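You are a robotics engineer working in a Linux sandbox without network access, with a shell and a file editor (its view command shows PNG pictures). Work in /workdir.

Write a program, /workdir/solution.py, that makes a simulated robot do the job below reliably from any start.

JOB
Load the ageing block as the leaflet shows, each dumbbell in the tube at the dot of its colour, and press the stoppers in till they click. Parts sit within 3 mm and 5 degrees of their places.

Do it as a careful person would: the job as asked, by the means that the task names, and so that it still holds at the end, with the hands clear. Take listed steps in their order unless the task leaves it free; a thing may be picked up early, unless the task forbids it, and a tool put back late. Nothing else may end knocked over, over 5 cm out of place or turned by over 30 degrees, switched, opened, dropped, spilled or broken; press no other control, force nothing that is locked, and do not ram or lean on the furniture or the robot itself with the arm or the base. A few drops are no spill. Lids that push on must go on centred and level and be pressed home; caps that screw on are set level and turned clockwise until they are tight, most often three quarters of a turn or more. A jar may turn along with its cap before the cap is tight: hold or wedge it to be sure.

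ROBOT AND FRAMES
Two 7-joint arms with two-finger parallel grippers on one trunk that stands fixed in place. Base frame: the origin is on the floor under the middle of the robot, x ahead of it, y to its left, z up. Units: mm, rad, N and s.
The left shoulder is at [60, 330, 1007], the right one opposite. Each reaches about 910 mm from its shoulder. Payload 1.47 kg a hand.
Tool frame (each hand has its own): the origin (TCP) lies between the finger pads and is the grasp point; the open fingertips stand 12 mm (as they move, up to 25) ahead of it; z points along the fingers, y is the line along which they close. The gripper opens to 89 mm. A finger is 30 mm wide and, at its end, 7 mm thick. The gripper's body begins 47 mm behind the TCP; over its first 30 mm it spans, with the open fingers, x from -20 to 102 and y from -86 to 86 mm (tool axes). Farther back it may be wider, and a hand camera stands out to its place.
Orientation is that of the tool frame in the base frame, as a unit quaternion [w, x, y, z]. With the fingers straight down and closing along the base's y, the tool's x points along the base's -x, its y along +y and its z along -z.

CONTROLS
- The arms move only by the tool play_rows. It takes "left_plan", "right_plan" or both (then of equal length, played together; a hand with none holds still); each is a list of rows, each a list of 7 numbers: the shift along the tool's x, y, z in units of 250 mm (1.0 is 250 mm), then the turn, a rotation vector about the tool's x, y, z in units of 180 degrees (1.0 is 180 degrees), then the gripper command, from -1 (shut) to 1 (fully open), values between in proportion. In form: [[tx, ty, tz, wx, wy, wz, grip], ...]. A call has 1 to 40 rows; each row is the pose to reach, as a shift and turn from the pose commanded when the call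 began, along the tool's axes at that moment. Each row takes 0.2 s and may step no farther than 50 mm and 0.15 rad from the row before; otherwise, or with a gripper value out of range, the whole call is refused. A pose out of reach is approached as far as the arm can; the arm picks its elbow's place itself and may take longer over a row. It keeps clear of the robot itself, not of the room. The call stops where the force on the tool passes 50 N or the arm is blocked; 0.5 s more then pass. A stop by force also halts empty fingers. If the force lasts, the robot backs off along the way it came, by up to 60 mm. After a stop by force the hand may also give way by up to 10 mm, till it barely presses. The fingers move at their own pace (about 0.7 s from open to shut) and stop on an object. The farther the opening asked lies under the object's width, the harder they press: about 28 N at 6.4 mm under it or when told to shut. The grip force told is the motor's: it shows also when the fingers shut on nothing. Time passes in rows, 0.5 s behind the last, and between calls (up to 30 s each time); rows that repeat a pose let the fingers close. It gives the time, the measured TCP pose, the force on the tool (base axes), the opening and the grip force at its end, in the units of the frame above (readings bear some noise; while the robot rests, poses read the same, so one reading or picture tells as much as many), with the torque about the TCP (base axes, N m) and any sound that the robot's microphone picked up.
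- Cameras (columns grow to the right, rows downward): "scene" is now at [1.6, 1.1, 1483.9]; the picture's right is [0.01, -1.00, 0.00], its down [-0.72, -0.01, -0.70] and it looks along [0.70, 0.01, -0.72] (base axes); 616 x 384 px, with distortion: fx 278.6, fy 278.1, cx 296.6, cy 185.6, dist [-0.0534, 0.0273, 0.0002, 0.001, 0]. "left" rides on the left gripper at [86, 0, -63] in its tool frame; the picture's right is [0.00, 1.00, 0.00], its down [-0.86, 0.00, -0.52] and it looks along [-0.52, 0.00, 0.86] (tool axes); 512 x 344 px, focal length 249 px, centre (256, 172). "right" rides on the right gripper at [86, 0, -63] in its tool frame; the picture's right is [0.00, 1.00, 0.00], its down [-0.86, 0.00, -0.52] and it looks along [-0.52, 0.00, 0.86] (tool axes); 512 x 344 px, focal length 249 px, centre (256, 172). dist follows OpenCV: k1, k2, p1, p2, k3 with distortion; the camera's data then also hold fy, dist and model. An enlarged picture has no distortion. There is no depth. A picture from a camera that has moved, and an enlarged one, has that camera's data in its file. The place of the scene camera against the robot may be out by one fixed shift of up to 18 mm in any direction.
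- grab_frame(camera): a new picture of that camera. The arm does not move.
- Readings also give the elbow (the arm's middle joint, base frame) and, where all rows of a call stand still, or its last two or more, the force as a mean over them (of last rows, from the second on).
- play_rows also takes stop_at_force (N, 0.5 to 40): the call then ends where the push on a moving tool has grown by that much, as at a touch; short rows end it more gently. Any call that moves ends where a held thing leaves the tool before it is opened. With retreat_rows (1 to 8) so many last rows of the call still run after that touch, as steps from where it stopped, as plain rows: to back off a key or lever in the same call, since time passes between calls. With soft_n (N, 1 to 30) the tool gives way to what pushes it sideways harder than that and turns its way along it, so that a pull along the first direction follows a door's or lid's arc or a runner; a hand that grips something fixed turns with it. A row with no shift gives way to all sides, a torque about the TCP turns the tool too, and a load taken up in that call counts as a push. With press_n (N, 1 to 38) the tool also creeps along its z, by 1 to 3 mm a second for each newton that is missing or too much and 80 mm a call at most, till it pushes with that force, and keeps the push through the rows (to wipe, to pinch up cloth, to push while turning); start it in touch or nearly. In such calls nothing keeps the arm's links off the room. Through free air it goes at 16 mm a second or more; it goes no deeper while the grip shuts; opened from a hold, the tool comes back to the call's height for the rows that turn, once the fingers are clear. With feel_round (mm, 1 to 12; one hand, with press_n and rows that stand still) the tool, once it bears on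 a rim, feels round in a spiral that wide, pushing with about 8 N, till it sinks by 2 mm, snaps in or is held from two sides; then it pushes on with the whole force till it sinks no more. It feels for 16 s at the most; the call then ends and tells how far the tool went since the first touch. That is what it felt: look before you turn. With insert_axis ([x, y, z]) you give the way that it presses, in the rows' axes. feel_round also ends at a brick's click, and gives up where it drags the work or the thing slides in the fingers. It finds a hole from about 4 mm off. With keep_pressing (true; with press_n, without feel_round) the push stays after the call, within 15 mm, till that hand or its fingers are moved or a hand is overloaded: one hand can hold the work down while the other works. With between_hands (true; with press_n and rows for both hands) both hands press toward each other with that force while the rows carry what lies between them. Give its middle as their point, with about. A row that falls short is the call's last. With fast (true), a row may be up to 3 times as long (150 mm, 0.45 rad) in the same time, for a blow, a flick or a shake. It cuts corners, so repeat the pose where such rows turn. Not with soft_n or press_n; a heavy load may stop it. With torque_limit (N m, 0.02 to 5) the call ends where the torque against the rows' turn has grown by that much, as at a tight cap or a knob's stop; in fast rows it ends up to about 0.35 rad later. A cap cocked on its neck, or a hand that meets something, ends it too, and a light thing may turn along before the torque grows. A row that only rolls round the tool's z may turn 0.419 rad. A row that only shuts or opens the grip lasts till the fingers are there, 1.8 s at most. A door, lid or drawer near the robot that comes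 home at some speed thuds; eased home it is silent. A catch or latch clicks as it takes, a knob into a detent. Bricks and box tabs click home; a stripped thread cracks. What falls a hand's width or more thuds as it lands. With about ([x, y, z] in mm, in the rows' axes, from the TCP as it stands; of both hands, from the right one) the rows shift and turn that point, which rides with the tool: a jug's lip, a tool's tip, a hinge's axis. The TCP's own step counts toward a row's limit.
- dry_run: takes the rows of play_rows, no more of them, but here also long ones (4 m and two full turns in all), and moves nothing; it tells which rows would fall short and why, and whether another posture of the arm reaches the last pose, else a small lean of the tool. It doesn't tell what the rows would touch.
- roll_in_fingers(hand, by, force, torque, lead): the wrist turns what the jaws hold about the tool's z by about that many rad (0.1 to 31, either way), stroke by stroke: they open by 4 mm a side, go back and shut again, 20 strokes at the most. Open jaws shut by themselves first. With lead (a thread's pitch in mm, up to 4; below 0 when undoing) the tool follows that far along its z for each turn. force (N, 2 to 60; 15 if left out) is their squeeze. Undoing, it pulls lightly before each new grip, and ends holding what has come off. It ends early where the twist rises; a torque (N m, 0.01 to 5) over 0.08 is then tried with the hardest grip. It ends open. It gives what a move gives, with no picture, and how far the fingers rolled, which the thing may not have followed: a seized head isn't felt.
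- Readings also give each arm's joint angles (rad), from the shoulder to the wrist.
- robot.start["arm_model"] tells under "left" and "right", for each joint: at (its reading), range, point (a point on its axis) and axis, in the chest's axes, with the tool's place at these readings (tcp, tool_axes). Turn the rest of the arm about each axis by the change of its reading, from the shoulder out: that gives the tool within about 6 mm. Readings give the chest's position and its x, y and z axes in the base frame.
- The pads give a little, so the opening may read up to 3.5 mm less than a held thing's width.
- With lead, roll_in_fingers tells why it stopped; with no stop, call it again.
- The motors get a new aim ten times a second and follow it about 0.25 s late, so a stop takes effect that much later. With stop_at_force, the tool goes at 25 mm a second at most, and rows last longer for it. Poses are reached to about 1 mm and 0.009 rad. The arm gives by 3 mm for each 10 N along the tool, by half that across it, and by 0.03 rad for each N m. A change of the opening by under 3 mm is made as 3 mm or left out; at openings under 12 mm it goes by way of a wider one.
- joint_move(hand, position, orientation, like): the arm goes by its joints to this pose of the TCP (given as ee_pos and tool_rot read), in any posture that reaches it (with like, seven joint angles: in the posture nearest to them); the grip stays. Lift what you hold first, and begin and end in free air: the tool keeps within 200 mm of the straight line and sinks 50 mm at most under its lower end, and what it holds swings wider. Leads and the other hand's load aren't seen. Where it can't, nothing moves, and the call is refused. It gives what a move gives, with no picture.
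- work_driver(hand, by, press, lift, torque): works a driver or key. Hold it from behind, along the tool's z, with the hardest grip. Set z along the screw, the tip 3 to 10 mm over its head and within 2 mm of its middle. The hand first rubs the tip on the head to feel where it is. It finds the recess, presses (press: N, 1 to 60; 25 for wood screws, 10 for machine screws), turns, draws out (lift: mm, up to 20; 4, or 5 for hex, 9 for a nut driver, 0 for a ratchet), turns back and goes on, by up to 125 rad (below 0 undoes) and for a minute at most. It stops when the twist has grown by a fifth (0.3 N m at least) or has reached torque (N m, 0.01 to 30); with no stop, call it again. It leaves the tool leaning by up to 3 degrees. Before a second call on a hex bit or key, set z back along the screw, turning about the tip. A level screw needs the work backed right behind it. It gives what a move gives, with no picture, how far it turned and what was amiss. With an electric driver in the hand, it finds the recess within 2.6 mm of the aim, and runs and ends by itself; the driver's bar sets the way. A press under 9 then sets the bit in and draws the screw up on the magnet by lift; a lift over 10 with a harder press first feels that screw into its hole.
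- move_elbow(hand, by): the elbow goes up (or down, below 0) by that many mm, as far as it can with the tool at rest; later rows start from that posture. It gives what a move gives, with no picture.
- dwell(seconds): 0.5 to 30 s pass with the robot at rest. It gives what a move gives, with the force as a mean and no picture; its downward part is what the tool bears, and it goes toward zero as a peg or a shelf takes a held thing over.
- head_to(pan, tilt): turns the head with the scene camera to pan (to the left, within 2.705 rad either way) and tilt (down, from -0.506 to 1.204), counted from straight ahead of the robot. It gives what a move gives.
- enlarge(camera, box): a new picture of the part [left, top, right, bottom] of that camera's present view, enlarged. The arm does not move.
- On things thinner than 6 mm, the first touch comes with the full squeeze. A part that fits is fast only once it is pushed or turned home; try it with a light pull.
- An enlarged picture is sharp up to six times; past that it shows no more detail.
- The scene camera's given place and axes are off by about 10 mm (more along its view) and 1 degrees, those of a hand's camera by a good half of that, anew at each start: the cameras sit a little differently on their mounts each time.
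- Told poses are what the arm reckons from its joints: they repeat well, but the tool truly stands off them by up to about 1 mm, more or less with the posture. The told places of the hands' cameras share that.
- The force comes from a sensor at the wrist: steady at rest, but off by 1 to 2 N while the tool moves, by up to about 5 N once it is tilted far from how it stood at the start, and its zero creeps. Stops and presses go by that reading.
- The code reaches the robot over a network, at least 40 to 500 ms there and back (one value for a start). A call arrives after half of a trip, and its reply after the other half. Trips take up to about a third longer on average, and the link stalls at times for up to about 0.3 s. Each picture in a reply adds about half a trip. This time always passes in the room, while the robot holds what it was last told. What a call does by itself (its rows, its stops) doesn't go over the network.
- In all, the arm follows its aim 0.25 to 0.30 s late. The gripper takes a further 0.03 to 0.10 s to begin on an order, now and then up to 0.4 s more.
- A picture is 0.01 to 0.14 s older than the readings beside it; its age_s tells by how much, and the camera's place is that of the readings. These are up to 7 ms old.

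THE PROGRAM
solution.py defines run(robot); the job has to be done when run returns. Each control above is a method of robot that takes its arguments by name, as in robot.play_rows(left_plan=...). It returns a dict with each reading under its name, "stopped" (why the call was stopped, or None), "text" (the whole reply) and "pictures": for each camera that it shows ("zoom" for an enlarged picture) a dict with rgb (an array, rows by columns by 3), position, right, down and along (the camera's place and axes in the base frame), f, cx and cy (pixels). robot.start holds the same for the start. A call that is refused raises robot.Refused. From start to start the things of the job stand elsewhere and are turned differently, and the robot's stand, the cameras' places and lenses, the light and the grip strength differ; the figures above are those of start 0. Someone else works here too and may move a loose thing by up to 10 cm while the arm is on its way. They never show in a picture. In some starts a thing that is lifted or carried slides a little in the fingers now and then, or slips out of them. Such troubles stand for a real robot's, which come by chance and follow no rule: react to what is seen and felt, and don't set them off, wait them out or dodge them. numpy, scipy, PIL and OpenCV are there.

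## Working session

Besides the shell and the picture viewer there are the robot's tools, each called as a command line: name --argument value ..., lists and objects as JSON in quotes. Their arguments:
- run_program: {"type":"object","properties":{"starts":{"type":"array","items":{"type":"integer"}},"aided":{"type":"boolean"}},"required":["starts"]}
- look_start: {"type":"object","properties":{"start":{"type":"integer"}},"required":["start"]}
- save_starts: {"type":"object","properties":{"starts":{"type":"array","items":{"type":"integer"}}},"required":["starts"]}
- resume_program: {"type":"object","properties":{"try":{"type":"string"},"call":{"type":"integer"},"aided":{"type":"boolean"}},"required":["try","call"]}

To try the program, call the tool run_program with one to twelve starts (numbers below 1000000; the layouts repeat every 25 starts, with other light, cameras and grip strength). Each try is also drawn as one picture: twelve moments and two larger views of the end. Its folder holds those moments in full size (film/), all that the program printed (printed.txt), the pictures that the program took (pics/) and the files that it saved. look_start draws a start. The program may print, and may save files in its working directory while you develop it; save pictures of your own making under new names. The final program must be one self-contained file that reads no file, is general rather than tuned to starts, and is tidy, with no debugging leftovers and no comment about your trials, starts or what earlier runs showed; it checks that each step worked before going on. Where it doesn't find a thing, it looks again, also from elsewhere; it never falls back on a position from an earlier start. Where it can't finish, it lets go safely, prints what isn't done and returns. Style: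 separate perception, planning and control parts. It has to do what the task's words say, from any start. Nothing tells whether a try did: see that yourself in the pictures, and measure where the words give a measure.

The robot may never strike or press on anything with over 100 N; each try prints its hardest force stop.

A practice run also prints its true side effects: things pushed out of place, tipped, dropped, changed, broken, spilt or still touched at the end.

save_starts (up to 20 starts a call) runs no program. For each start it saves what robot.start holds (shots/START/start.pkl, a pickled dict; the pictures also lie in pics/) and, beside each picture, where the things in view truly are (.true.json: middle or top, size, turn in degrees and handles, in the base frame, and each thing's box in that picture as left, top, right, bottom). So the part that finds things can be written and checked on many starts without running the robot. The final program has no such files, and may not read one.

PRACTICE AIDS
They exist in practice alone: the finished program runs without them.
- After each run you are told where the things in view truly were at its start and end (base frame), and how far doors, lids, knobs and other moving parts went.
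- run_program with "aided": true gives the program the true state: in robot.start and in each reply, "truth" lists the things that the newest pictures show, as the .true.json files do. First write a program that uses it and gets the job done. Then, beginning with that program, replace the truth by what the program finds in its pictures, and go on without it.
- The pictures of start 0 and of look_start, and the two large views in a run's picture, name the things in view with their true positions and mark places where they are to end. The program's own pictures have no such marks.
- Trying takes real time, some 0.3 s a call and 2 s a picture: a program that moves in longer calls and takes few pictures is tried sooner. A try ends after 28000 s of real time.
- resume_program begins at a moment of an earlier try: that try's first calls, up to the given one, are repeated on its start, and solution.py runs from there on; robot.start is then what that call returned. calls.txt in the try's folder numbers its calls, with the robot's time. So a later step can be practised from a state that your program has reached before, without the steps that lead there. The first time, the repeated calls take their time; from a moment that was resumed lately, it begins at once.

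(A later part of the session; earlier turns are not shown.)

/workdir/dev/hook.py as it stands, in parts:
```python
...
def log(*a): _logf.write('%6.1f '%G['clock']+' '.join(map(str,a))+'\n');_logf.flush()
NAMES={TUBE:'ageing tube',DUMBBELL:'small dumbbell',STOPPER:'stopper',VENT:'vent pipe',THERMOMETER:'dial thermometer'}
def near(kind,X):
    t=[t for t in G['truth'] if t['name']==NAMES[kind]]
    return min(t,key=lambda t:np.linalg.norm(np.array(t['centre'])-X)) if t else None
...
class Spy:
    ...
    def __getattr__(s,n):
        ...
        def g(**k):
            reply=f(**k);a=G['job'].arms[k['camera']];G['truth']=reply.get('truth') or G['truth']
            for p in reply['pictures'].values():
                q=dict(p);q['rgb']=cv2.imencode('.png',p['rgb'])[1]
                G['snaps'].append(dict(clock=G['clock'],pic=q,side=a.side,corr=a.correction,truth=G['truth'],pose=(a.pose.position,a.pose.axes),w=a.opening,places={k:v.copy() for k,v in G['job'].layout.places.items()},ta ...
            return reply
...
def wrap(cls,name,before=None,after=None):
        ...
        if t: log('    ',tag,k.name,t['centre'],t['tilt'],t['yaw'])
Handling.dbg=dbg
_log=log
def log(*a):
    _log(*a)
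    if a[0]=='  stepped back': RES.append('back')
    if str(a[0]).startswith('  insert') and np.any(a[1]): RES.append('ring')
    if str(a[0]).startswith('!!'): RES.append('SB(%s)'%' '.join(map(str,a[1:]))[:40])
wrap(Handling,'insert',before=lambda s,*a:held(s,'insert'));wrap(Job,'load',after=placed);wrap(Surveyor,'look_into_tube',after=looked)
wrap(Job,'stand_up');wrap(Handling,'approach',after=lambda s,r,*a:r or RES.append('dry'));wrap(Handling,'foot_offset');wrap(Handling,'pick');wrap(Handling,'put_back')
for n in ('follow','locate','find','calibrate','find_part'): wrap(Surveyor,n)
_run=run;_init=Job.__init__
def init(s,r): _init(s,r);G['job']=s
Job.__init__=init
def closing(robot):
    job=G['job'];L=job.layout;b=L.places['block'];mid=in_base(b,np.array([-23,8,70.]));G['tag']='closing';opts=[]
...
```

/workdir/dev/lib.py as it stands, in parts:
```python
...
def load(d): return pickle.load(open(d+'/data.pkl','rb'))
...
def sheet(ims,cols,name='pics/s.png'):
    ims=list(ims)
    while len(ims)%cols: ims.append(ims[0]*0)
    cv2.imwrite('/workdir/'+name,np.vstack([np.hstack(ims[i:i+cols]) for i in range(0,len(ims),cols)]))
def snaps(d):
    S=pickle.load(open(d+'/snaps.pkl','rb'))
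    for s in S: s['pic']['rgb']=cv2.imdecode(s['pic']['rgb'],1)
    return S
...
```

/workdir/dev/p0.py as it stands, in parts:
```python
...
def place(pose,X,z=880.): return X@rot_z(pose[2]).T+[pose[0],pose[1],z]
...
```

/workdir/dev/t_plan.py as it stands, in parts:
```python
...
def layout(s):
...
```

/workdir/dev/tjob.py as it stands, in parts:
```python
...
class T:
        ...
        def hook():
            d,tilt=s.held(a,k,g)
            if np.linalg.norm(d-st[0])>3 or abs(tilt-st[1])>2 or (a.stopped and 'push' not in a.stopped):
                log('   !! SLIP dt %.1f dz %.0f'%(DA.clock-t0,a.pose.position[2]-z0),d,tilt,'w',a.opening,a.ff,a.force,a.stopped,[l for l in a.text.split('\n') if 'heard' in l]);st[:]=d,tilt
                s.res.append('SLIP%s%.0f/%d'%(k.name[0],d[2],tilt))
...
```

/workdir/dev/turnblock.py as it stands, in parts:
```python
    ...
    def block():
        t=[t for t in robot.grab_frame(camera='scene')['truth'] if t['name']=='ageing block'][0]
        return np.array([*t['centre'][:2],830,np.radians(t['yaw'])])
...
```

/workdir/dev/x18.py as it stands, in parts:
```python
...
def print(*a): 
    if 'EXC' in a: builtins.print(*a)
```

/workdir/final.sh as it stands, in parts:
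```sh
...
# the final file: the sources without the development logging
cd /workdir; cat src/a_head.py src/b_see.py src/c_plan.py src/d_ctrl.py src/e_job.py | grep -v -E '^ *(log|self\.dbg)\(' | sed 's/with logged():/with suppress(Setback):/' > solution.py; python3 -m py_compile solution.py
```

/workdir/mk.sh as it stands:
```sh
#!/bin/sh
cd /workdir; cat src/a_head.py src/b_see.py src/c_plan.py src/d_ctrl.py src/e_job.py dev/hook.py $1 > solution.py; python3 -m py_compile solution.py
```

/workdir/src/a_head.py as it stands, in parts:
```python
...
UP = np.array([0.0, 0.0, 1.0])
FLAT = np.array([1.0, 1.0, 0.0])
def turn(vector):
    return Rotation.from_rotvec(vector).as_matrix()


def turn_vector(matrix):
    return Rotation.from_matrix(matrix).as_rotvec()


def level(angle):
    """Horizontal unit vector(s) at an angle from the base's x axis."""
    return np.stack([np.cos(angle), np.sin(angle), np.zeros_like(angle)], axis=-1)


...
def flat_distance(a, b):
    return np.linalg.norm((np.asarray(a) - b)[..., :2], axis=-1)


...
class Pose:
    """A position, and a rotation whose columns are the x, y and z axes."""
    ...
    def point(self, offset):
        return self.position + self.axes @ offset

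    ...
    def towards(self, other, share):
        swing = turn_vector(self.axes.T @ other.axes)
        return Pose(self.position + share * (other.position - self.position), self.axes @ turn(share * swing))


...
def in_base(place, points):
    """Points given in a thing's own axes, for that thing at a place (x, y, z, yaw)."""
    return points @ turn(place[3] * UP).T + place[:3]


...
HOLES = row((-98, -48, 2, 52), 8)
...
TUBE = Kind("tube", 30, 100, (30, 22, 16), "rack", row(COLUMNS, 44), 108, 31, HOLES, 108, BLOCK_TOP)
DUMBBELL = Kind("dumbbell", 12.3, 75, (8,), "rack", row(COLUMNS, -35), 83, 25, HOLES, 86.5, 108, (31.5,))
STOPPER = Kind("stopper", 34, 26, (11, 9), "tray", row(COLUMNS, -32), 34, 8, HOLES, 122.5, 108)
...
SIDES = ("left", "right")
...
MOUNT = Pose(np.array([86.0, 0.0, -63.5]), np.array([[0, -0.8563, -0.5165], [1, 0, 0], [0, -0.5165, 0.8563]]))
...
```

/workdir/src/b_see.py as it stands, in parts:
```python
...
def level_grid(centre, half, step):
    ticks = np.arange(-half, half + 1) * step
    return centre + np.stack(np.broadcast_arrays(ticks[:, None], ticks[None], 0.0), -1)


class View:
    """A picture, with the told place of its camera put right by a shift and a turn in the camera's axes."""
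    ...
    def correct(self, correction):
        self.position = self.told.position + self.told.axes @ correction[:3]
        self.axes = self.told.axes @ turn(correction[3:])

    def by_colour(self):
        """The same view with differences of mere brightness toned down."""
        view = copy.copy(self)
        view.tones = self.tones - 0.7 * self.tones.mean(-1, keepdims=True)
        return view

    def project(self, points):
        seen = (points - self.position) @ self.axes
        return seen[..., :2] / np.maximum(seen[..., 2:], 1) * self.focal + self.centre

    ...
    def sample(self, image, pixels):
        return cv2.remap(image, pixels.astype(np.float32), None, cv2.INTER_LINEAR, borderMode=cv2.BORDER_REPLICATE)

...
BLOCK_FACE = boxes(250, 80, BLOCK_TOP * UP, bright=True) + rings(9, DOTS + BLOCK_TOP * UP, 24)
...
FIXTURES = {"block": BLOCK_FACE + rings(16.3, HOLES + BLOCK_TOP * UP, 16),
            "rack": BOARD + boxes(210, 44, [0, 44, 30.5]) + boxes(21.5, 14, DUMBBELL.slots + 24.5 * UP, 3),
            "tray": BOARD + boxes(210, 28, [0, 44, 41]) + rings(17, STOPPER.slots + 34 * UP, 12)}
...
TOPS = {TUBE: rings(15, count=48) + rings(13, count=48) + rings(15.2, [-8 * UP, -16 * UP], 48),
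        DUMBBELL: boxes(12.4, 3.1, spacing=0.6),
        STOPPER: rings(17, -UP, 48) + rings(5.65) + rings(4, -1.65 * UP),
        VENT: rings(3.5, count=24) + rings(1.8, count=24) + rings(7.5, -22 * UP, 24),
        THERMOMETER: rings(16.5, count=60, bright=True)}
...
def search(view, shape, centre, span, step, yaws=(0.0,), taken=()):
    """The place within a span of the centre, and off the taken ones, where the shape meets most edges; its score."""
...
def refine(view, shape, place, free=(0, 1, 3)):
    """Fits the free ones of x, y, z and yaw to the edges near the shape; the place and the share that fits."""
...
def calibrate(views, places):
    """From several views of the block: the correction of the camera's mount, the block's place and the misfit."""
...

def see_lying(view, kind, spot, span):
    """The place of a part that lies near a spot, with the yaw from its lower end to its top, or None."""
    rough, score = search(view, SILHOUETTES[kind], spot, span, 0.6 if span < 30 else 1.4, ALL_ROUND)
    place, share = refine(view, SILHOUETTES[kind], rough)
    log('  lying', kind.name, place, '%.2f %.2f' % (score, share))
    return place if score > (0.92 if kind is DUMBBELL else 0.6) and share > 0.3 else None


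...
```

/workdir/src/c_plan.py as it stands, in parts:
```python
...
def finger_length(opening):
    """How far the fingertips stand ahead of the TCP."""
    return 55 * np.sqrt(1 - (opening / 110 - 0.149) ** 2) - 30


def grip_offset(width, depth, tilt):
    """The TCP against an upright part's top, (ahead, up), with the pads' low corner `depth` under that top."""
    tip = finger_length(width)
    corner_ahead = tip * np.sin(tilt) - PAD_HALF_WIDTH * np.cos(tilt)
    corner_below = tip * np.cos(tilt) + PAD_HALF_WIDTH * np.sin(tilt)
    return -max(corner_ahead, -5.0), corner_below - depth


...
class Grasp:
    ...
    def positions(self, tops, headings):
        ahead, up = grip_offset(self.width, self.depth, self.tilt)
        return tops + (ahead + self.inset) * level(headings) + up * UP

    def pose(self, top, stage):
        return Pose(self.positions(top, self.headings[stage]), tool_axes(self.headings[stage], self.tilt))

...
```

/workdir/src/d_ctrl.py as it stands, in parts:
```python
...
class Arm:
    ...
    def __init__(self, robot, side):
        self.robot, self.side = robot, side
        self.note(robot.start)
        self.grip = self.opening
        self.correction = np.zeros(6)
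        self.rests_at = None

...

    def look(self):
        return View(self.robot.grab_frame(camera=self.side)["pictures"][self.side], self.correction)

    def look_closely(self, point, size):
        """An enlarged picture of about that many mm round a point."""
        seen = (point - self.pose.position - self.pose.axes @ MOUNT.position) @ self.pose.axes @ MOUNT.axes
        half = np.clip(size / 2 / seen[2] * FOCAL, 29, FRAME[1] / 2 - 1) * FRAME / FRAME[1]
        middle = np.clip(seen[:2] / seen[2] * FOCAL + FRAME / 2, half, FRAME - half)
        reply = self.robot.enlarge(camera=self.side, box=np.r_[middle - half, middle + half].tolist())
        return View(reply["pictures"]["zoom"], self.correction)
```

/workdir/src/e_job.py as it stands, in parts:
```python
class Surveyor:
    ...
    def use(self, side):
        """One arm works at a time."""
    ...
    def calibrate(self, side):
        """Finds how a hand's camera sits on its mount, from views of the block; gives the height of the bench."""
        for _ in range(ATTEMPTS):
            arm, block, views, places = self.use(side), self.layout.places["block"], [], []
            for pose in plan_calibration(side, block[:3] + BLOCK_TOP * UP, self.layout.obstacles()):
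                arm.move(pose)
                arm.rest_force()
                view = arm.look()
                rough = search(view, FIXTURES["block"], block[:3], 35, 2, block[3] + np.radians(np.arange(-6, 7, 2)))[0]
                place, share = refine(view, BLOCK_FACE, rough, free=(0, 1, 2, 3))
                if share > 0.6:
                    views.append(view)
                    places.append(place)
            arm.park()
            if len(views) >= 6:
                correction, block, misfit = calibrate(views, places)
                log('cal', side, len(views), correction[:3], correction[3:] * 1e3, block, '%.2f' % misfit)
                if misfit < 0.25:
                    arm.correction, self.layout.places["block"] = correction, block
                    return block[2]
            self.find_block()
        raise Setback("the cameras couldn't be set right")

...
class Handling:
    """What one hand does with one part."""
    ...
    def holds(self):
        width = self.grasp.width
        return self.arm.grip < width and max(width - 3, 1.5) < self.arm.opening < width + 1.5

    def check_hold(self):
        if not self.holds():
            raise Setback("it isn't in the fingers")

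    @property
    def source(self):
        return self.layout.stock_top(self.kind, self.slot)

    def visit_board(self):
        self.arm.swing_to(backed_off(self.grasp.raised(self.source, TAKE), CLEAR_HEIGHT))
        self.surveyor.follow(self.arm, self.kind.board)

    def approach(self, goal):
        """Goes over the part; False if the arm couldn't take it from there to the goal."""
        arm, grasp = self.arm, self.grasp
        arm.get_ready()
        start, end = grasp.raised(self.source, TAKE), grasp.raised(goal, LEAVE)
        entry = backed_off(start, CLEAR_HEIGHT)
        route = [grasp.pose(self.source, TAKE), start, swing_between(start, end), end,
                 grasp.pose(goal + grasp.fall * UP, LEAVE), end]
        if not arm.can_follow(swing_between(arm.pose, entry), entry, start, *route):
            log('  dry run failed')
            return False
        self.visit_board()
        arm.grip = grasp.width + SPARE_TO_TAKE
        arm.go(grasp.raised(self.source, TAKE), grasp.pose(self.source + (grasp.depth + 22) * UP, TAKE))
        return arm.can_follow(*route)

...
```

View /workdir/pics/s.png

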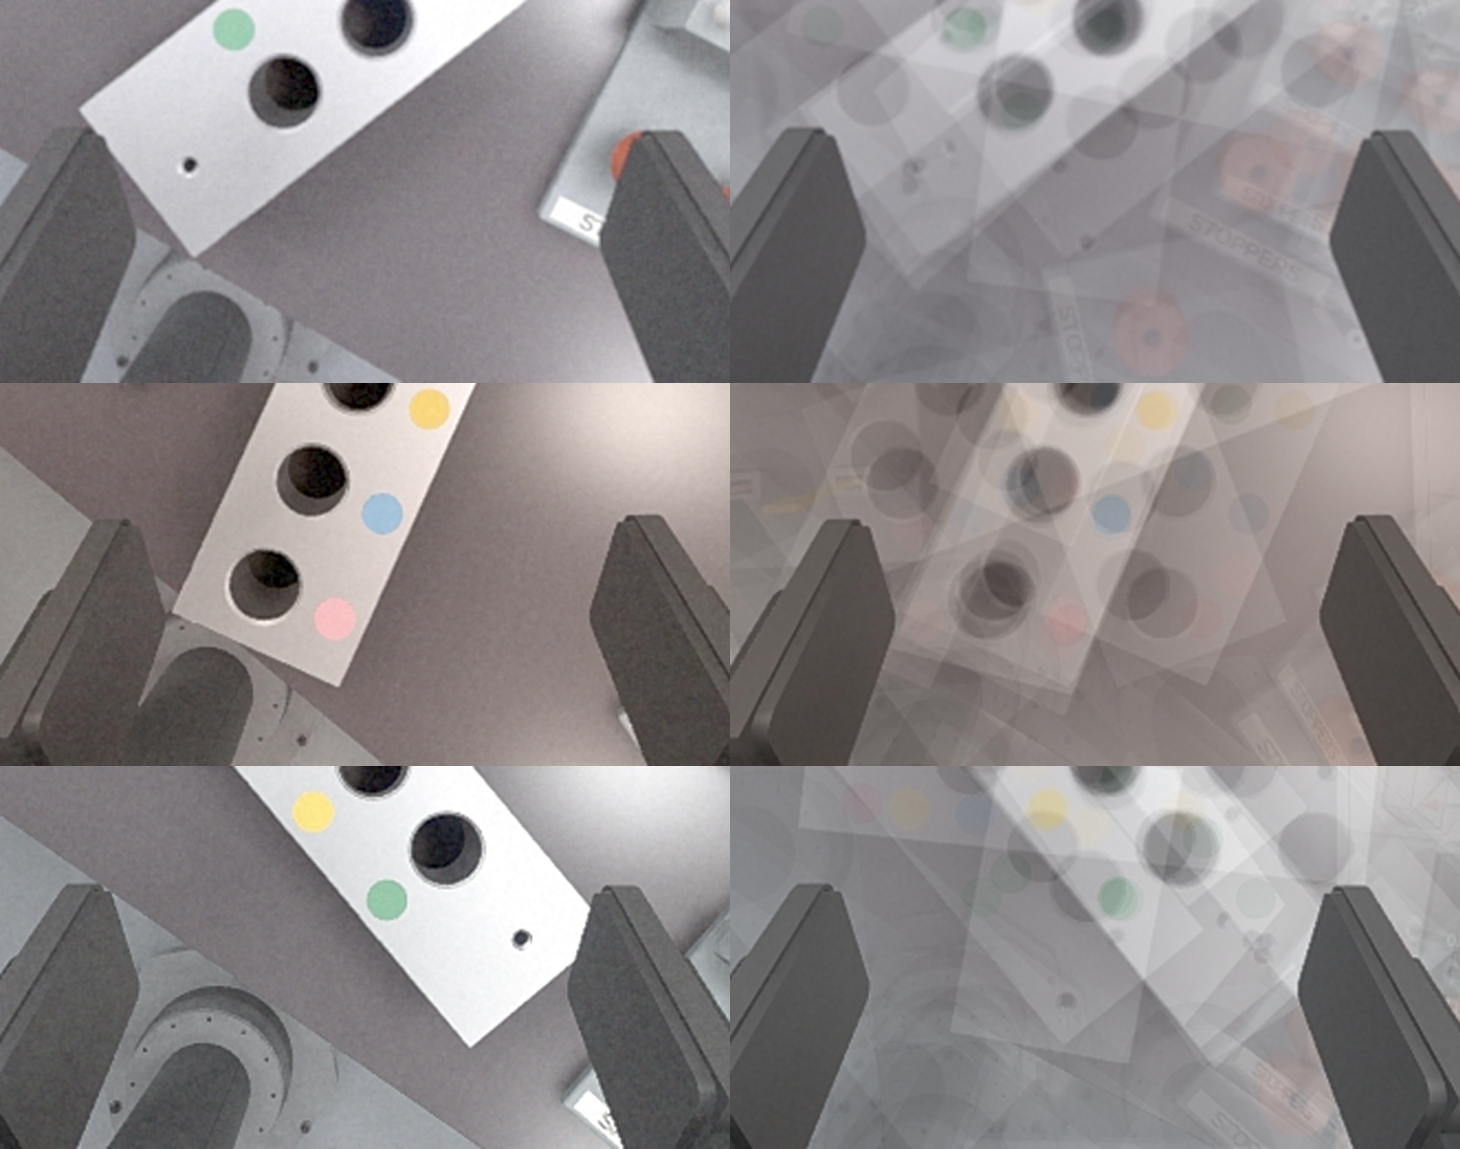

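```bash
cd /workdir && cat > dev/t_sym.py <<'EOF'
exec(open('/workdir/dev/lib.py').read())
def centred(views, correction):
    view = copy.copy(views[0])
    view.told = MOUNT
    view.correct(correction)
    steepness = ndimage.gaussian_gradient_magnitude(np.mean([view.tones.mean(-1) for view in views], 0), 0.8)
    pad = level_grid(np.zeros(3), 40, 0.5)[..., [0, 2, 1]] + [-2, 0, 0]
    shifts = np.linspace(-4, 4, 81)
    likeness = [np.prod([view.sample(steepness, view.project(pad + [0, gap - shift, 0])) for gap in (-44.4, 44.4)], 0).sum() for shift in shifts]
    return shifts[np.argmax(likeness)],max(likeness)/np.median(likeness)
A=[]
for d in sys.argv[1:]:
    S=pickle.load(open(d+'/snaps.pkl','rb'));o=[]
    for side in SIDES:
        C=[s for s in S if s['tag'].endswith('calibrate') and s['side']==side][-9:]
        if not C: continue
        corr=[s for s in S if s['side']==side][-1]['corr']
        for s in C: s['pic']['rgb']=cv2.imdecode(s['pic']['rgb'],1)
        e,q=centred([View(s['pic']) for s in C],corr);im=[];tr_=[]
        for s in S:
          if s['side']==side and 'load:stop' in s['tag'] and s['tag'].endswith('follow') and 31<s['w']<35.5:
            s['pic']['rgb']=cv2.imdecode(s['pic']['rgb'],1);v=view(s);P=Pose(*s['pose']);h=P.heading
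            tilt=np.arccos(-P.axes[2,2]);a,u=grip_offset(34,11,tilt);top=P.position-a*level(h)-u*UP
            rough,score=search(v,TOPS[STOPPER],top,6,.4);pl,share=refine(v,TOPS[STOPPER],rough,free=(0,1))
            im.append(((pl[:3]-top)@turn(h*UP))[1])
        o.append('%s e %.1f q %.1f stop %s'%(side[0],e,q,np.round(im,1)))
        if im: A.append((e,np.median(im)))
    print(d[5:],' | '.join(o))
A=np.array(A);print(np.polyfit(*A.T,1),np.corrcoef(A.T)[0,1],A.std(0),A.mean(0),(A[:,0]-A[:,1]).std(),(A[:,0]+A[:,1]).std())
EOF
python3 dev/t_sym.py runs/034_start10* runs/034_start11* runs/060* runs/089*
```

```text
034_start100 l e 0.0 q 6.4 stop [-1.  -0.8 -0.5 -0.8 -0.5] | r e 0.3 q 6.0 stop []
034_start101 l e 0.4 q 6.6 stop [0.7 0.2 0.7 0.5] | r e 0.4 q 6.5 stop [0.4]
034_start102 l e 0.0 q 7.4 stop [-0.7 -0.9] | r e 0.5 q 4.8 stop [-0.8 -0.7]
034_start103 l e 0.1 q 6.8 stop [0.3 2.1 0.5] | r e 0.1 q 7.5 stop [-0.4 -0.2]
034_start104 l e 0.0 q 7.8 stop [-0.2] | r e 0.1 q 6.8 stop [-0.5 -0.9 -1.1 -0.9]
034_start105 l e 0.1 q 6.2 stop [0.4 0.8] | r e -0.3 q 7.8 stop [-1.3 -1.5]
034_start106 l e 0.1 q 6.4 stop [] | r e 0.2 q 7.4 stop [-0.5 -0.3 -0.6 -0.4 -0.2 -0.1]
034_start107 l e -0.1 q 7.0 stop [] | r e -0.1 q 6.8 stop [1.6 1.5 1.3 1.9 1.9 1.1]
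034_start108 l e 0.2 q 6.6 stop [0.3 0.4] | r e 0.1 q 6.0 stop [0.2 0.2]
034_start109 l e 0.3 q 6.3 stop [0.7 0.3 0.5 0.2] | r e 0.3 q 5.0 stop []
034_start110 l e -0.2 q 8.0 stop [] | r e 0.2 q 7.0 stop [-0.6  0.2 -0.2  0.3 -0.1]
034_start111 l e 0.6 q 6.8 stop [ 0.3 -0.1 -0.4] | r e 0.7 q 5.6 stop [-1. -1.]
060_start126 l e -0.1 q 6.4 stop [-0.6 -0.8 -0.8 -0.8 -0.8] | r e 0.1 q 6.5 stop [-1.4]
060_start127 l e -0.3 q 5.3 stop [ 0.3  0.1 -0. ] | r e 0.0 q 5.5 stop [ 0.1 -0.7]
060_start128 l e 0.0 q 6.0 stop [-0.9 -0.9] | r e 0.0 q 6.7 stop [-1.6 -1.2 -1.1 -1.7]
060_start129 l e 0.2 q 4.9 stop [ 0.  -0.1] | r e 0.0 q 6.0 stop [-0.6  0.3  0.1  0.5]
060_start130 l e 0.0 q 6.2 stop [-0.6 -0.6] | r e 0.1 q 6.5 stop [-0.4 -0.2]
060_start131 l e 0.1 q 7.8 stop [] | r e 0.3 q 6.4 stop [-0.6 -0.8 -1.  -0.9 -0.7 -1. ]
060_start132 l e -0.1 q 6.6 stop [] | r e 0.0 q 7.4 stop [ 0.4  0.   0.4 -0.2]
060_start133 l e 0.3 q 7.0 stop [0.8 0.8] | r e -0.3 q 6.2 stop [-1.  -1.1]
089_start21 l e -0.1 q 8.5 stop [] | r e -0.4 q 7.6 stop [-1.4 -1.3 -1.4 -1.4 -1.7 -1.3]
089_start22 l e -0.5 q 5.7 stop [] | r e 0.0 q 5.8 stop [1.2 1.2 1.3 1.1 0.9]
[ 0.6  -0.31] 0.19475269613768 [0.24 0.74] [ 0.1  -0.25] 0.7305662843238828 0.8196950743103002
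```

```bash
cd /workdir && cat > dev/t_sym2.py <<'EOF'
exec(open('/workdir/dev/lib.py').read())
from collections import defaultdict
def centred(views, correction, w):
    view = copy.copy(views[0])
    view.told = MOUNT
    view.correct(correction)
    steepness = np.median([ndimage.gaussian_gradient_magnitude(view.tones.mean(-1), 0.8) for view in views], 0)
    pad = level_grid(np.zeros(3), 36, 0.5)[..., [0, 2, 1]] + [4, 0, finger_length(w)-14]
    shifts = np.linspace(-4, 4, 81)
    likeness = [sum(np.prod([view.sample(steepness, view.project(pad + [0, gap + shift, 0])) for gap in (-w/2-k, w/2+k)], 0).sum() for k in (0,4,8)) for shift in shifts]
    return shifts[np.argmax(likeness)],max(likeness)/np.median(likeness)
for d in sys.argv[1:]:
    S=pickle.load(open(d+'/snaps.pkl','rb'))
    for side in SIDES:
        Gp=defaultdict(list)
        for s in S:
            if s['side']==side and s['pic']['f']<260 and 'calib' not in s['tag'] and s['corr'].any(): Gp[int(round(s['w']))].append(s)
        o=[]
        for w,C in sorted(Gp.items()):
            for s in C: s['pic']['rgb']=cv2.imdecode(s['pic']['rgb'],1)
            if w<80: o.append('w%d:%s'%(w,[round(float(centred([View(s['pic'])],s['corr'],s['w'])[0]),1) for s in C]))
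        print(d[5:],side[0],*o)
EOF
python3 dev/t_sym2.py runs/034_start107 runs/060_start128 runs/060_start133 runs/089*
```

```text
034_start107 l w7:[0.8, 0.6, 0.9, 0.6, 0.8, 0.6, 0.7, 0.8] w12:[0.2, 0.2, 0.2, 0.1] w29:[0.1] w30:[0.2, 0.2, 0.3]
034_start107 r w7:[-0.3, -0.3] w33:[0.0, 0.0, 0.0] w34:[0.0, 0.0, 0.0] w36:[0.0]
060_start128 l w3:[0.8, 0.5] w12:[0.3] w30:[-0.5, -0.6, -0.4, -0.4] w33:[-0.2, -0.1]
060_start128 r w7:[0.1, 0.1, 0.1, 0.0, 0.0, 0.0, 0.1, 0.0, 0.1, 0.0, 0.0, 0.0] w12:[0.0] w33:[0.1, 0.0, 0.1] w34:[0.1] w36:[0.1]
060_start133 l w7:[-0.4, -0.5, -0.5, -0.4] w12:[-0.3, -0.4, -0.3, -0.3] w30:[-0.3, -0.3, -0.3, -0.3] w33:[-0.3] w34:[-0.3] w36:[-0.4]
060_start133 r w7:[0.3, 0.3, 0.3, 0.3, 0.3, 0.3, 0.3, 0.3, 0.3, 0.3, 0.3, 0.3] w33:[0.3, 0.2]
089_start21 l w12:[-0.1, -0.1, -0.1, 0.0] w30:[0.0, -0.1, -0.1, 0.0]
089_start21 r w7:[0.1, 0.0, 0.1, 0.1, 0.0] w33:[0.2, 0.2] w34:[0.2, 0.2, 0.2, 0.3] w36:[0.2]
089_start22 l w7:[0.5, 0.5, 0.5] w12:[0.5, 0.5, 0.5, 0.5] w30:[0.5, 0.5, 0.5, 0.5] w36:[0.5]
089_start22 r w7:[0.3, 0.2, 0.6, 0.6] w33:[0.0, 0.0, 0.0] w34:[0.0, 0.0]
```

```bash
cd /workdir && cat > /tmp/a.py <<'EOF'
exec(open('/workdir/dev/lib.py').read())
for d in sys.argv[1:]:
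    S=pickle.load(open(d+'/snaps.pkl','rb'))
    for side in SIDES:
        A=[];B=[]
        for s in S:
            if s['side']==side:
                P=Pose(*s['pose']);p=s['pic'];ax=np.column_stack([p['right'],p['down'],p['along']])
                r=np.r_[P.axes.T@(np.array(p['position'])-P.position)-MOUNT.position,1e3*turn_vector((P.axes@MOUNT.axes).T@ax)]
                A.append(r)
                if 'load:stop' in s['tag'] and s['tag'].endswith('follow') and 31<s['w']<35.5: B.append(r)
        A=np.array(A);print(d[5:],side[0],len(A),np.median(A,0),A.std(0));[print('     ',b) for b in B[:3]]
EOF
python3 /tmp/a.py runs/034_start107 runs/060_start128 runs/089*
```

```text
034_start107 l 117 [-0.55 -0.49  0.17 -0.41  0.58  0.49] [0.3  0.39 0.43 1.11 0.84 0.93]
034_start107 r 42 [ 0.22 -1.33 -0.9  -1.07  0.31  0.41] [0.45 0.4  0.39 1.07 0.91 0.78]
      [ 0.47 -1.5  -0.62 -2.71  0.82  1.59]
      [ 0.6  -1.29 -0.81 -0.96 -0.81  1.34]
      [ 0.78 -1.32 -0.49 -1.39  1.48  0.46]
060_start128 l 98 [ 0.02  0.9   0.63 -1.04 -0.24  0.07] [0.34 0.3  0.28 0.92 0.78 0.87]
      [-0.1   0.93  0.52 -0.14  1.21  1.35]
      [ 0.49  0.69  0.34 -2.17  0.29  0.76]
060_start128 r 72 [ 0.28  1.29 -0.95 -0.6  -0.45 -0.04] [0.47 0.34 0.4  1.04 0.86 0.83]
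      [ 0.54  1.43 -0.76 -0.75  0.9  -0.2 ]
      [ 1.22  1.22 -0.93 -2.13  0.28  1.22]
      [ 0.57  1.11 -0.99 -1.38 -0.01 -1.46]
089_start21 l 60 [ 0.37  0.67  0.81 -1.5   1.12  2.03] [0.29 0.33 0.29 1.11 0.8  0.84]
089_start21 r 82 [ 0.84  1.44 -0.46 -2.24  0.17  2.32] [0.38 0.25 0.33 0.9  0.86 0.94]
      [ 0.82  1.39 -0.68 -2.56 -0.75  2.38]
      [ 0.76  1.15 -0.68 -2.66  0.26  2.34]
      [ 0.34  1.43 -0.46 -2.26 -1.06  1.54]
089_start22 l 107 [-0.48 -0.29  0.21 -1.17  0.33  0.76] [0.21 0.37 0.2  0.83 0.93 1.07]
089_start22 r 57 [ 0.12 -1.14 -0.79 -1.14 -0.14  0.73] [0.49 0.4  0.39 0.93 0.9  0.78]
      [ 0.64 -0.94 -1.24  0.47 -0.54  1.01]
      [ 0.54 -1.24 -1.17 -0.64  0.35  1.05]
      [ 0.07 -1.19 -0.75 -2.24  1.33  1.86]
```

```bash
cd /workdir && cat > /tmp/a.py <<'EOF'
exec(open('/workdir/dev/lib.py').read())
for d in sys.argv[1:]:
    S=pickle.load(open(d+'/snaps.pkl','rb'))
    for side in SIDES:
        A=[];B=[];T=[];H=[]
        for s in S:
            if s['side']==side:
                P=Pose(*s['pose']);p=s['pic'];ax=np.column_stack([p['right'],p['down'],p['along']])
                Rc=Rotation.from_matrix(ax).as_matrix()@MOUNT.axes.T
                tcp=np.array(p['position'])-Rc@MOUNT.position
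                A.append(np.r_[tcp-P.position,1e3*turn_vector(Rc@P.axes.T)]);B.append(np.r_[P.axes.T@(tcp-P.position),1e3*turn_vector(P.axes.T@Rc)]);T.append(s['clock']);H.append(P.heading)
        A=np.array(A);B=np.array(B);print(d[5:],side[0],len(A),'base',np.median(A,0),A.std(0),'tool',np.median(B,0),B.std(0),'h %.2f'%np.std(H))
        if d==sys.argv[1] and side=='right':
            for t,h,a in list(zip(T,H,A))[:40]: print('   %.0f %.2f'%(t,h),a)
EOF
python3 /tmp/a.py runs/089_start21 runs/034_start107 runs/060_start128 runs/089_start22 runs/060_start133; cat start0/pics/000_right.json
```

```text
089_start21 l 60 base [ 0.21 -0.92 -0.38 -0.44  1.82 -2.06] [0.16 0.28 0.29 0.79 0.97 0.75] tool [ 0.25  0.67  0.68 -2.2  -1.5   0.93] [0.3  0.3  0.28 0.73 1.11 0.9 ] h 0.27
089_start21 r 82 base [ 0.8  -1.16  0.91 -0.93  2.01 -2.36] [0.22 0.22 0.3  0.85 0.86 0.93] tool [ 0.71  1.37 -0.65 -1.28 -2.24  1.98] [0.39 0.25 0.33 0.99 0.9  0.8 ] h 0.23
   66 0.44 [ 0.74 -1.19  0.92 -1.59  2.35 -2.52]
   69 0.44 [ 0.69 -1.47  0.79 -0.15  2.7  -1.63]
   72 0.43 [ 0.94 -1.06  0.78  0.05  0.75 -2.03]
   78 -0.43 [ 0.84 -1.54  0.78 -1.36  2.97 -2.97]
   82 0.43 [ 0.69 -1.1   0.94 -1.23  0.24 -2.07]
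   86 1.22 [ 0.16 -1.16  0.91 -0.41  1.92 -1.35]
   90 0.44 [ 0.8  -1.58  0.78 -1.31  1.28 -0.62]
   94 0.44 [ 0.91 -1.05  1.21 -1.91  2.29 -3.38]
   97 0.43 [ 0.9  -1.    1.32 -0.97  2.64 -0.71]
   109 0.00 [ 0.8  -1.08  0.91 -0.93  0.24 -1.75]
   141 0.43 [ 0.51 -1.03  0.87 -1.03  3.24 -0.89]
   519 0.35 [ 0.83 -1.22  0.99 -1.05  2.4  -2.06]
   519 0.35 [ 0.83 -1.22  0.99 -1.07  2.5  -2.07]
   527 0.35 [ 0.66 -1.36  0.9  -1.33  1.48 -3.02]
   527 0.35 [ 0.66 -1.36  0.99 -1.32  1.43 -3.02]
   613 0.35 [ 0.96 -1.36  0.99 -0.78  1.86 -1.67]
   613 0.35 [ 0.96 -1.36  0.99 -0.78  1.86 -1.67]
   620 0.34 [ 0.53 -0.99  0.56 -1.63  0.96 -3.78]
   620 0.34 [ 0.53 -0.99  0.56 -1.64  1.   -3.78]
   708 0.44 [ 0.96 -1.36  1.14 -1.37  3.21 -2.21]
   708 0.44 [ 0.96 -1.36  1.14 -1.37  3.21 -2.26]
   716 0.44 [ 0.55 -1.13  0.88 -0.94  2.5  -2.29]
   716 0.44 [ 0.57 -1.01  0.97 -0.8   2.33 -2.24]
   828 0.35 [ 0.97 -0.84  0.77 -0.84  1.3   1.63]
   831 0.35 [ 0.7  -0.71  0.56 -0.69  2.16 -2.88]
   852 0.44 [ 0.61 -1.06  1.11 -0.42  2.64 -2.38]
   856 0.44 [ 0.49 -0.97  1.08 -1.35  2.31 -2.33]
   907 0.43 [ 0.87 -1.3   0.85 -0.64  2.37 -1.91]
   914 0.44 [ 0.86 -1.13  1.01 -2.05  1.47 -2.49]
   914 0.44 [ 0.85 -1.13  0.91 -2.05  1.52 -2.49]
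   920 0.44 [ 0.99 -1.26  1.12 -1.29  2.62 -3.46]
   920 0.44 [ 0.98 -1.16  1.12 -1.31  2.72 -3.46]
   930 0.43 [ 0.77 -1.25  0.88  0.17  3.36 -2.67]
   934 0.44 [-0.2  -0.87  0.72 -2.43  1.4  -2.69]
   954 0.70 [ 0.63 -1.12  0.64 -0.53  2.51 -1.42]
   958 0.70 [ 0.82 -0.99  1.54 -1.37  0.24 -2.17]
   1011 0.70 [ 0.94 -1.18  0.93 -1.88  1.99 -2.9 ]
   1018 0.35 [ 0.84 -1.15  0.99 -1.65  2.25 -2.69]
   1018 0.35 [ 0.84 -1.15  0.99 -1.65  2.25 -2.69]
   1024 0.35 [ 0.75 -1.46  1.1  -1.14  2.01 -2.71]
034_start107 l 117 base [-0.28  0.53 -0.44 -0.42  0.39 -0.49] [0.2  0.34 0.41 0.89 1.02 0.99] tool [-0.56 -0.45  0.17 -0.59 -0.41  0.34] [0.29 0.4  0.39 1.   1.11 0.76] h 0.33
034_start107 r 42 base [-1.12  0.85  0.93 -0.94  0.64 -0.41] [0.21 0.33 0.32 1.04 0.99 0.81] tool [ 0.15 -1.32 -0.98 -0.66 -1.07  0.11] [0.44 0.39 0.35 0.92 1.07 0.77] h 0.29
060_start128 l 98 base [-0.18 -0.92 -0.46  0.77  0.92 -0.11] [0.2  0.2  0.28 0.9  0.92 0.88] tool [-0.07  0.87  0.55  0.26 -1.04 -0.07] [0.34 0.29 0.24 0.88 0.92 0.77] h 0.46
060_start128 r 72 base [ 0.15 -1.32  0.96  0.25  0.81  0.03] [0.25 0.31 0.34 0.94 0.97 0.86] tool [ 0.22  1.24 -1.01  0.56 -0.6   0.11] [0.48 0.35 0.36 0.93 1.04 0.75] h 0.29
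089_start22 l 107 base [-0.3   0.41 -0.39 -0.01  1.22 -0.81] [0.21 0.23 0.21 0.91 0.87 1.06] tool [-0.55 -0.29  0.11 -0.74 -1.17  0.54] [0.2  0.37 0.19 1.04 0.83 0.96] h 0.38
089_start22 r 57 base [-1.02  0.77  0.84 -0.22  0.94 -0.82] [0.22 0.27 0.21 0.9  0.86 0.87] tool [ 0.04 -1.14 -0.94 -0.39 -1.14  0.5 ] [0.51 0.39 0.41 0.9  0.93 0.78] h 0.54
060_start133 l 118 base [ 1.04 -0.43 -0.46 -0.23 -0.01 -0.35] [0.18 0.22 0.24 0.88 0.84 0.84] tool [ 0.69  0.13  0.98 -0.23  0.02  0.3 ] [0.27 0.34 0.2  0.86 0.9  0.86] h 0.35
060_start133 r 52 base [ 1.62 -0.07  0.72 -0.37 -0.54 -0.12] [0.17 0.25 0.23 0.81 0.83 0.76] tool [ 1.57  0.86  0.15 -0.48  0.06 -0.24] [0.25 0.37 0.28 0.88 0.81 0.71] h 0.21
{"position": [308.2, -549.0, 1223.6], "right": [-0.002, 1.0, -0.0032], "down": [0.8565, 0.0034, 0.5162], "along": [0.5162, -0.0017, -0.8565], "f": 248.7, "cx": 256.0, "cy": 172.0, "age_s": 0.039}
```

```bash
cd /workdir && cat > dev/t_src.py <<'EOF'
exec(open('/workdir/dev/lib.py').read())
import types
R={k:[] for k in('cam','tcp','mid')}
_ls=least_squares;last={}
def least_squares(*a,**k): last['f']=_ls(*a,**k);return last['f']
for d in sys.argv[1:]:
    S=pickle.load(open(d+'/snaps.pkl','rb'))
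    for side in SIDES:
        C=[s for s in S if s['tag'].endswith('calibrate') and s['side']==side][-9:]
        T=[t for s in C for t in s['truth'] if t['name']=='ageing block'][-1];B=np.r_[T['centre'][:2],830,np.radians(T['yaw'])]
        for s in C: s['pic']['rgb']=cv2.imdecode(s['pic']['rgb'],1)
        for k in R:
            views,places=[],[]
            for s in C:
                v=View(s['pic']);P=Pose(*s['pose']);Q=Pose(P.point(MOUNT.position),Rotation.from_matrix(P.axes@MOUNT.axes).as_matrix())
                v.told={'cam':v.told,'tcp':Q,'mid':v.told.towards(Q,.5)}[k];v.correct(np.zeros(6))
                if k=='cam': s['rough']=search(v,FIXTURES['block'],B[:3],25,2,B[3]+np.radians([-2,0,2]))[0]
                p,sh=refine(v,BLOCK_FACE,s['rough'],free=(0,1,2,3))
                if sh>.6: views.append(v);places.append(p)
            if len(views)<6: continue
            c,b,m=calibrate(views,places);w=last['f'].x[12:].reshape(-1,6)
            R[k].append(np.r_[b[:3]-B[:3],m,np.sqrt((w[:,:3]**2).mean()),1e3*np.sqrt((w[:,3:]**2).mean())])
for k,v in R.items(): v=np.array(v);print(k,len(v),'mean',v.mean(0),'sd',v.std(0))
EOF
time python3 dev/t_src.py runs/034_start10[0-5] runs/060_start12* runs/089*
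```

```text
cam 24 mean [ 0.33 -0.4   0.02  0.09  0.1   0.26] sd [0.81 0.92 0.81 0.01 0.04 0.13]
tcp 24 mean [-0.07  0.1  -0.52  0.09  0.12  0.46] sd [0.47 0.72 0.55 0.01 0.04 0.17]
mid 24 mean [ 0.13 -0.15 -0.22  0.09  0.09  0.28] sd [0.53 0.77 0.58 0.01 0.03 0.12]
real	0m41.359s
user	1m13.436s
sys	0m0.266s
```

```bash
cd /workdir && cp -r src src_old6 && python3 - <<'EOF'
import re
def sub(f,a,b):
    s=open(f).read();assert s.count(a)==1,(f,a,s.count(a));open(f,'w').write(s.replace(a,b))
sub('src/d_ctrl.py','''        self.correction = np.zeros(6)
''','''        self.correction, self.stand_off = np.zeros(6), np.zeros(3)
''')
sub('src/d_ctrl.py','''    def look(self):
        return View(self.robot.grab_frame(camera=self.side)["pictures"][self.side], self.correction)
''','''    def view_of(self, picture):
        """The camera's told places stand off the hand's by a fixed shift; views are brought in line with the hand."""
        return View({**picture, "position": picture["position"] - self.stand_off}, self.correction)

    def look(self):
        return self.view_of(self.robot.grab_frame(camera=self.side)["pictures"][self.side])
''')
sub('src/d_ctrl.py','''        return View(reply["pictures"]["zoom"], self.correction)''','''        return self.view_of(reply["pictures"]["zoom"])''')
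sub('src/b_see.py','''    def by_colour(self):''','''    @property
    def tool_position(self):
        """Where the TCP is, going by the camera's told place."""
        return self.told.point(-MOUNT.position @ MOUNT.axes)

    def by_colour(self):''')
sub('src/e_job.py','''            arm, block, views, places = self.use(side), self.layout.places["block"], [], []
''','''            arm, block, views, places, stand_offs = self.use(side), self.layout.places["block"], [], [], []
''')
sub('src/e_job.py','''                    places.append(place)
''','''                    places.append(place)
                    stand_offs.append(view.tool_position - arm.pose.position)
''')
sub('src/e_job.py','''                    arm.correction, self.layout.places["block"] = correction, block
                    return block[2]
''','''                    arm.correction, arm.stand_off = correction, np.median(stand_offs, 0)
                    log('stand off', arm.stand_off, np.std(stand_offs, 0))
                    self.layout.places["block"] = block - np.r_[arm.stand_off, 0]
                    return self.layout.bench
''')
sub('dev/hook.py',"q=dict(p);","q=dict(p);q['position']=p['position']-a.stand_off;")
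EOF
cat > /tmp/a.py <<'EOF'
exec(open('/workdir/dev/lib.py').read())
ims=[]
for d in sys.argv[1:]:
    S=pickle.load(open(d+'/snaps.pkl','rb'))
    for s in S:
        if s['tag'].endswith('load:vent/locate') and s['w']>80:
            s['pic']['rgb']=cv2.imdecode(s['pic']['rgb'],1);v=view(s);b=s['places']['block'];H=in_base(b,HOLES+86.5*UP);k=np.argmin(flat_distance(H,v.position))
            T=[t for t in s['truth'] if t['name']=='small dumbbell' and flat_distance(t['centre'],H[k])<12]
            g=level_grid(np.zeros(3),35,.2)@turn(b[3]*UP).T+H[k]
            im=v.sample(v.rgb,v.project(g))[...,::-1];im=cv2.resize((255*(im/255)**.6).astype('u1'),(142,142))
            cv2.putText(im,d[-3:]+' %d %s'%(k,T[0]['tilt'] if T else '?'),(2,12),0,.45,(255,255,255),1);ims.append(im)
sheet(ims,10)
EOF
python3 /tmp/a.py runs/060* runs/089* runs/034_start10[0-4]
```

```text
(no output)
```

View /workdir/pics/s.png

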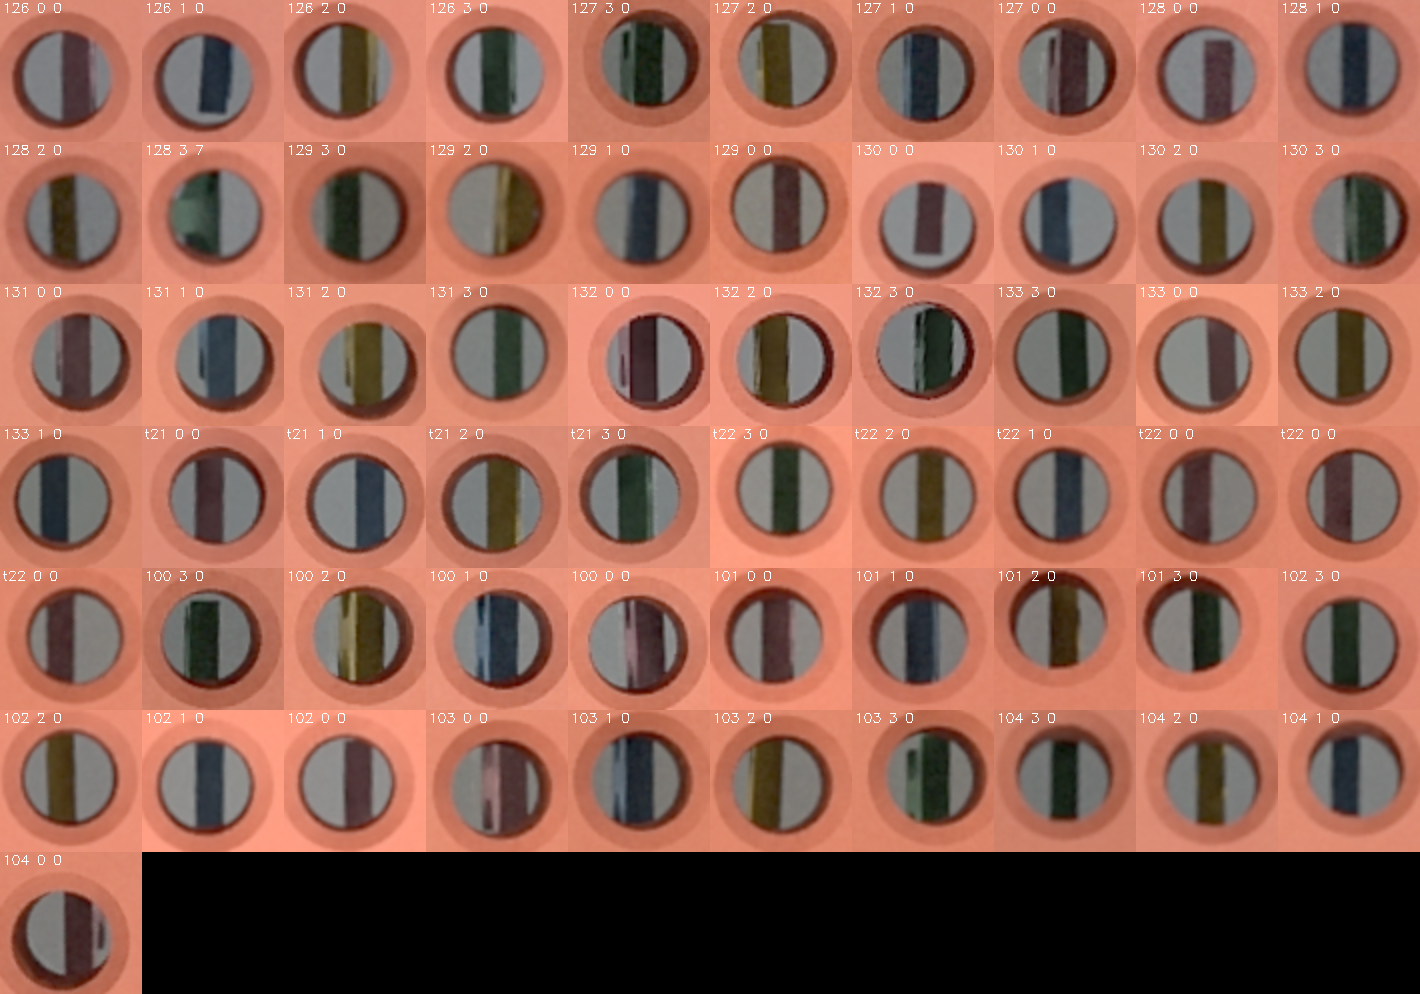

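```bash
cd /workdir && python3 - <<'EOF'
def sub(f,a,b):
    s=open(f).read();assert s.count(a)==1,(f,a,s.count(a));open(f,'w').write(s.replace(a,b))
sub('src/e_job.py','''        arm, grasp = self.arm, self.grasp
        if self.kind is DUMBBELL and grasp.width == DUMBBELL.width:
            foot = arm.pose.position - grasp.positions(DUMBBELL.length * UP, arm.pose.heading)
''','''        arm, grasp = self.arm, self.grasp
        top = arm.pose.position - grasp.positions(np.zeros(3), arm.pose.heading)
        if self.kind is STOPPER:
            seen = see_held_stopper(arm.look_closely(top, 50), top)
            self.dbg2(top, seen)
            if seen is not None:
                return (seen - top) * FLAT
        if self.kind is DUMBBELL and grasp.width == DUMBBELL.width:
            foot = top - DUMBBELL.length * UP
''')
sub('src/b_see.py','''def see_lying(''','''def see_held_stopper(view, top):
    """The top of a stopper in the fingers, at whatever height it has slid to, or None."""
    sight = (top - view.position) / (view.position - top)[2]
    rough, score = max((search(view, TOPS[STOPPER], top + drop * sight, 6, 0.4) for drop in (0, 3, 6, 9)),
                       key=lambda found: found[1])
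    place, share = refine(view, TOPS[STOPPER], rough, free=(0, 1, 2))
    log('  held stopper', place[:3] - top, '%.2f %.2f' % (score, share))
    return place[:3] if score > 0.5 and share > 0.3 else None


def see_lying(''')
s=open('dev/hook.py').read()
s=s.replace("Handling.dbg=dbg\n","""Handling.dbg=dbg
def dbg2(h,top,seen):
    t=near(STOPPER,top);R=turn(h.arm.pose.heading*UP)
    if t: log('   SEEN',h.grasp.side,'%.0f'%np.degrees(h.grasp.tilt),None if seen is None else (seen-top)@R,'true',(np.array(t['centre'])+13*UP-top)@R,t['tilt'])
Handling.dbg2=dbg2
def before_sink(arm,goal):
    h=G['job'].hand
    if h and h.kind is STOPPER:
        t,u=near(STOPPER,arm.pose.position),near(TUBE,arm.pose.position)
        if t and u:
            e=(np.array(t['centre'])-u['centre'])[:2];log('   MISS',e)
            RES.append('m%.0f'%np.linalg.norm(e))
wrap(Arm,'sink',before=before_sink)
""")
open('dev/hook.py','w').write(s)
EOF
sed -i 's/self\\.dbg)/self\\.dbg2?)/' final.sh; cat final.sh; ./mk.sh; cat dev/dl.sh
```

```text
#!/bin/sh
# the final file: the sources without the development logging
cd /workdir; cat src/a_head.py src/b_see.py src/c_plan.py src/d_ctrl.py src/e_job.py | grep -v -E '^ *(log|self\.dbg2?)\(' | sed 's/with logged():/with suppress(Setback):/' > solution.py; python3 -m py_compile solution.py
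grep -E "DROP|TRUE \[|retrieval|floor|SETBACK|GAVEUP|t90|held|looked|placed|OK|dry run|way False|STOPPED|SHORT|Error|foot|insert" $1/log.txt | grep -v "SETBACK.*let go\|STOPPED.*left the tool" | grep -v "retrieval.*reach -[0-9][0-9]" | sed 's/array//g' | cut -c1-${2:-150}
```

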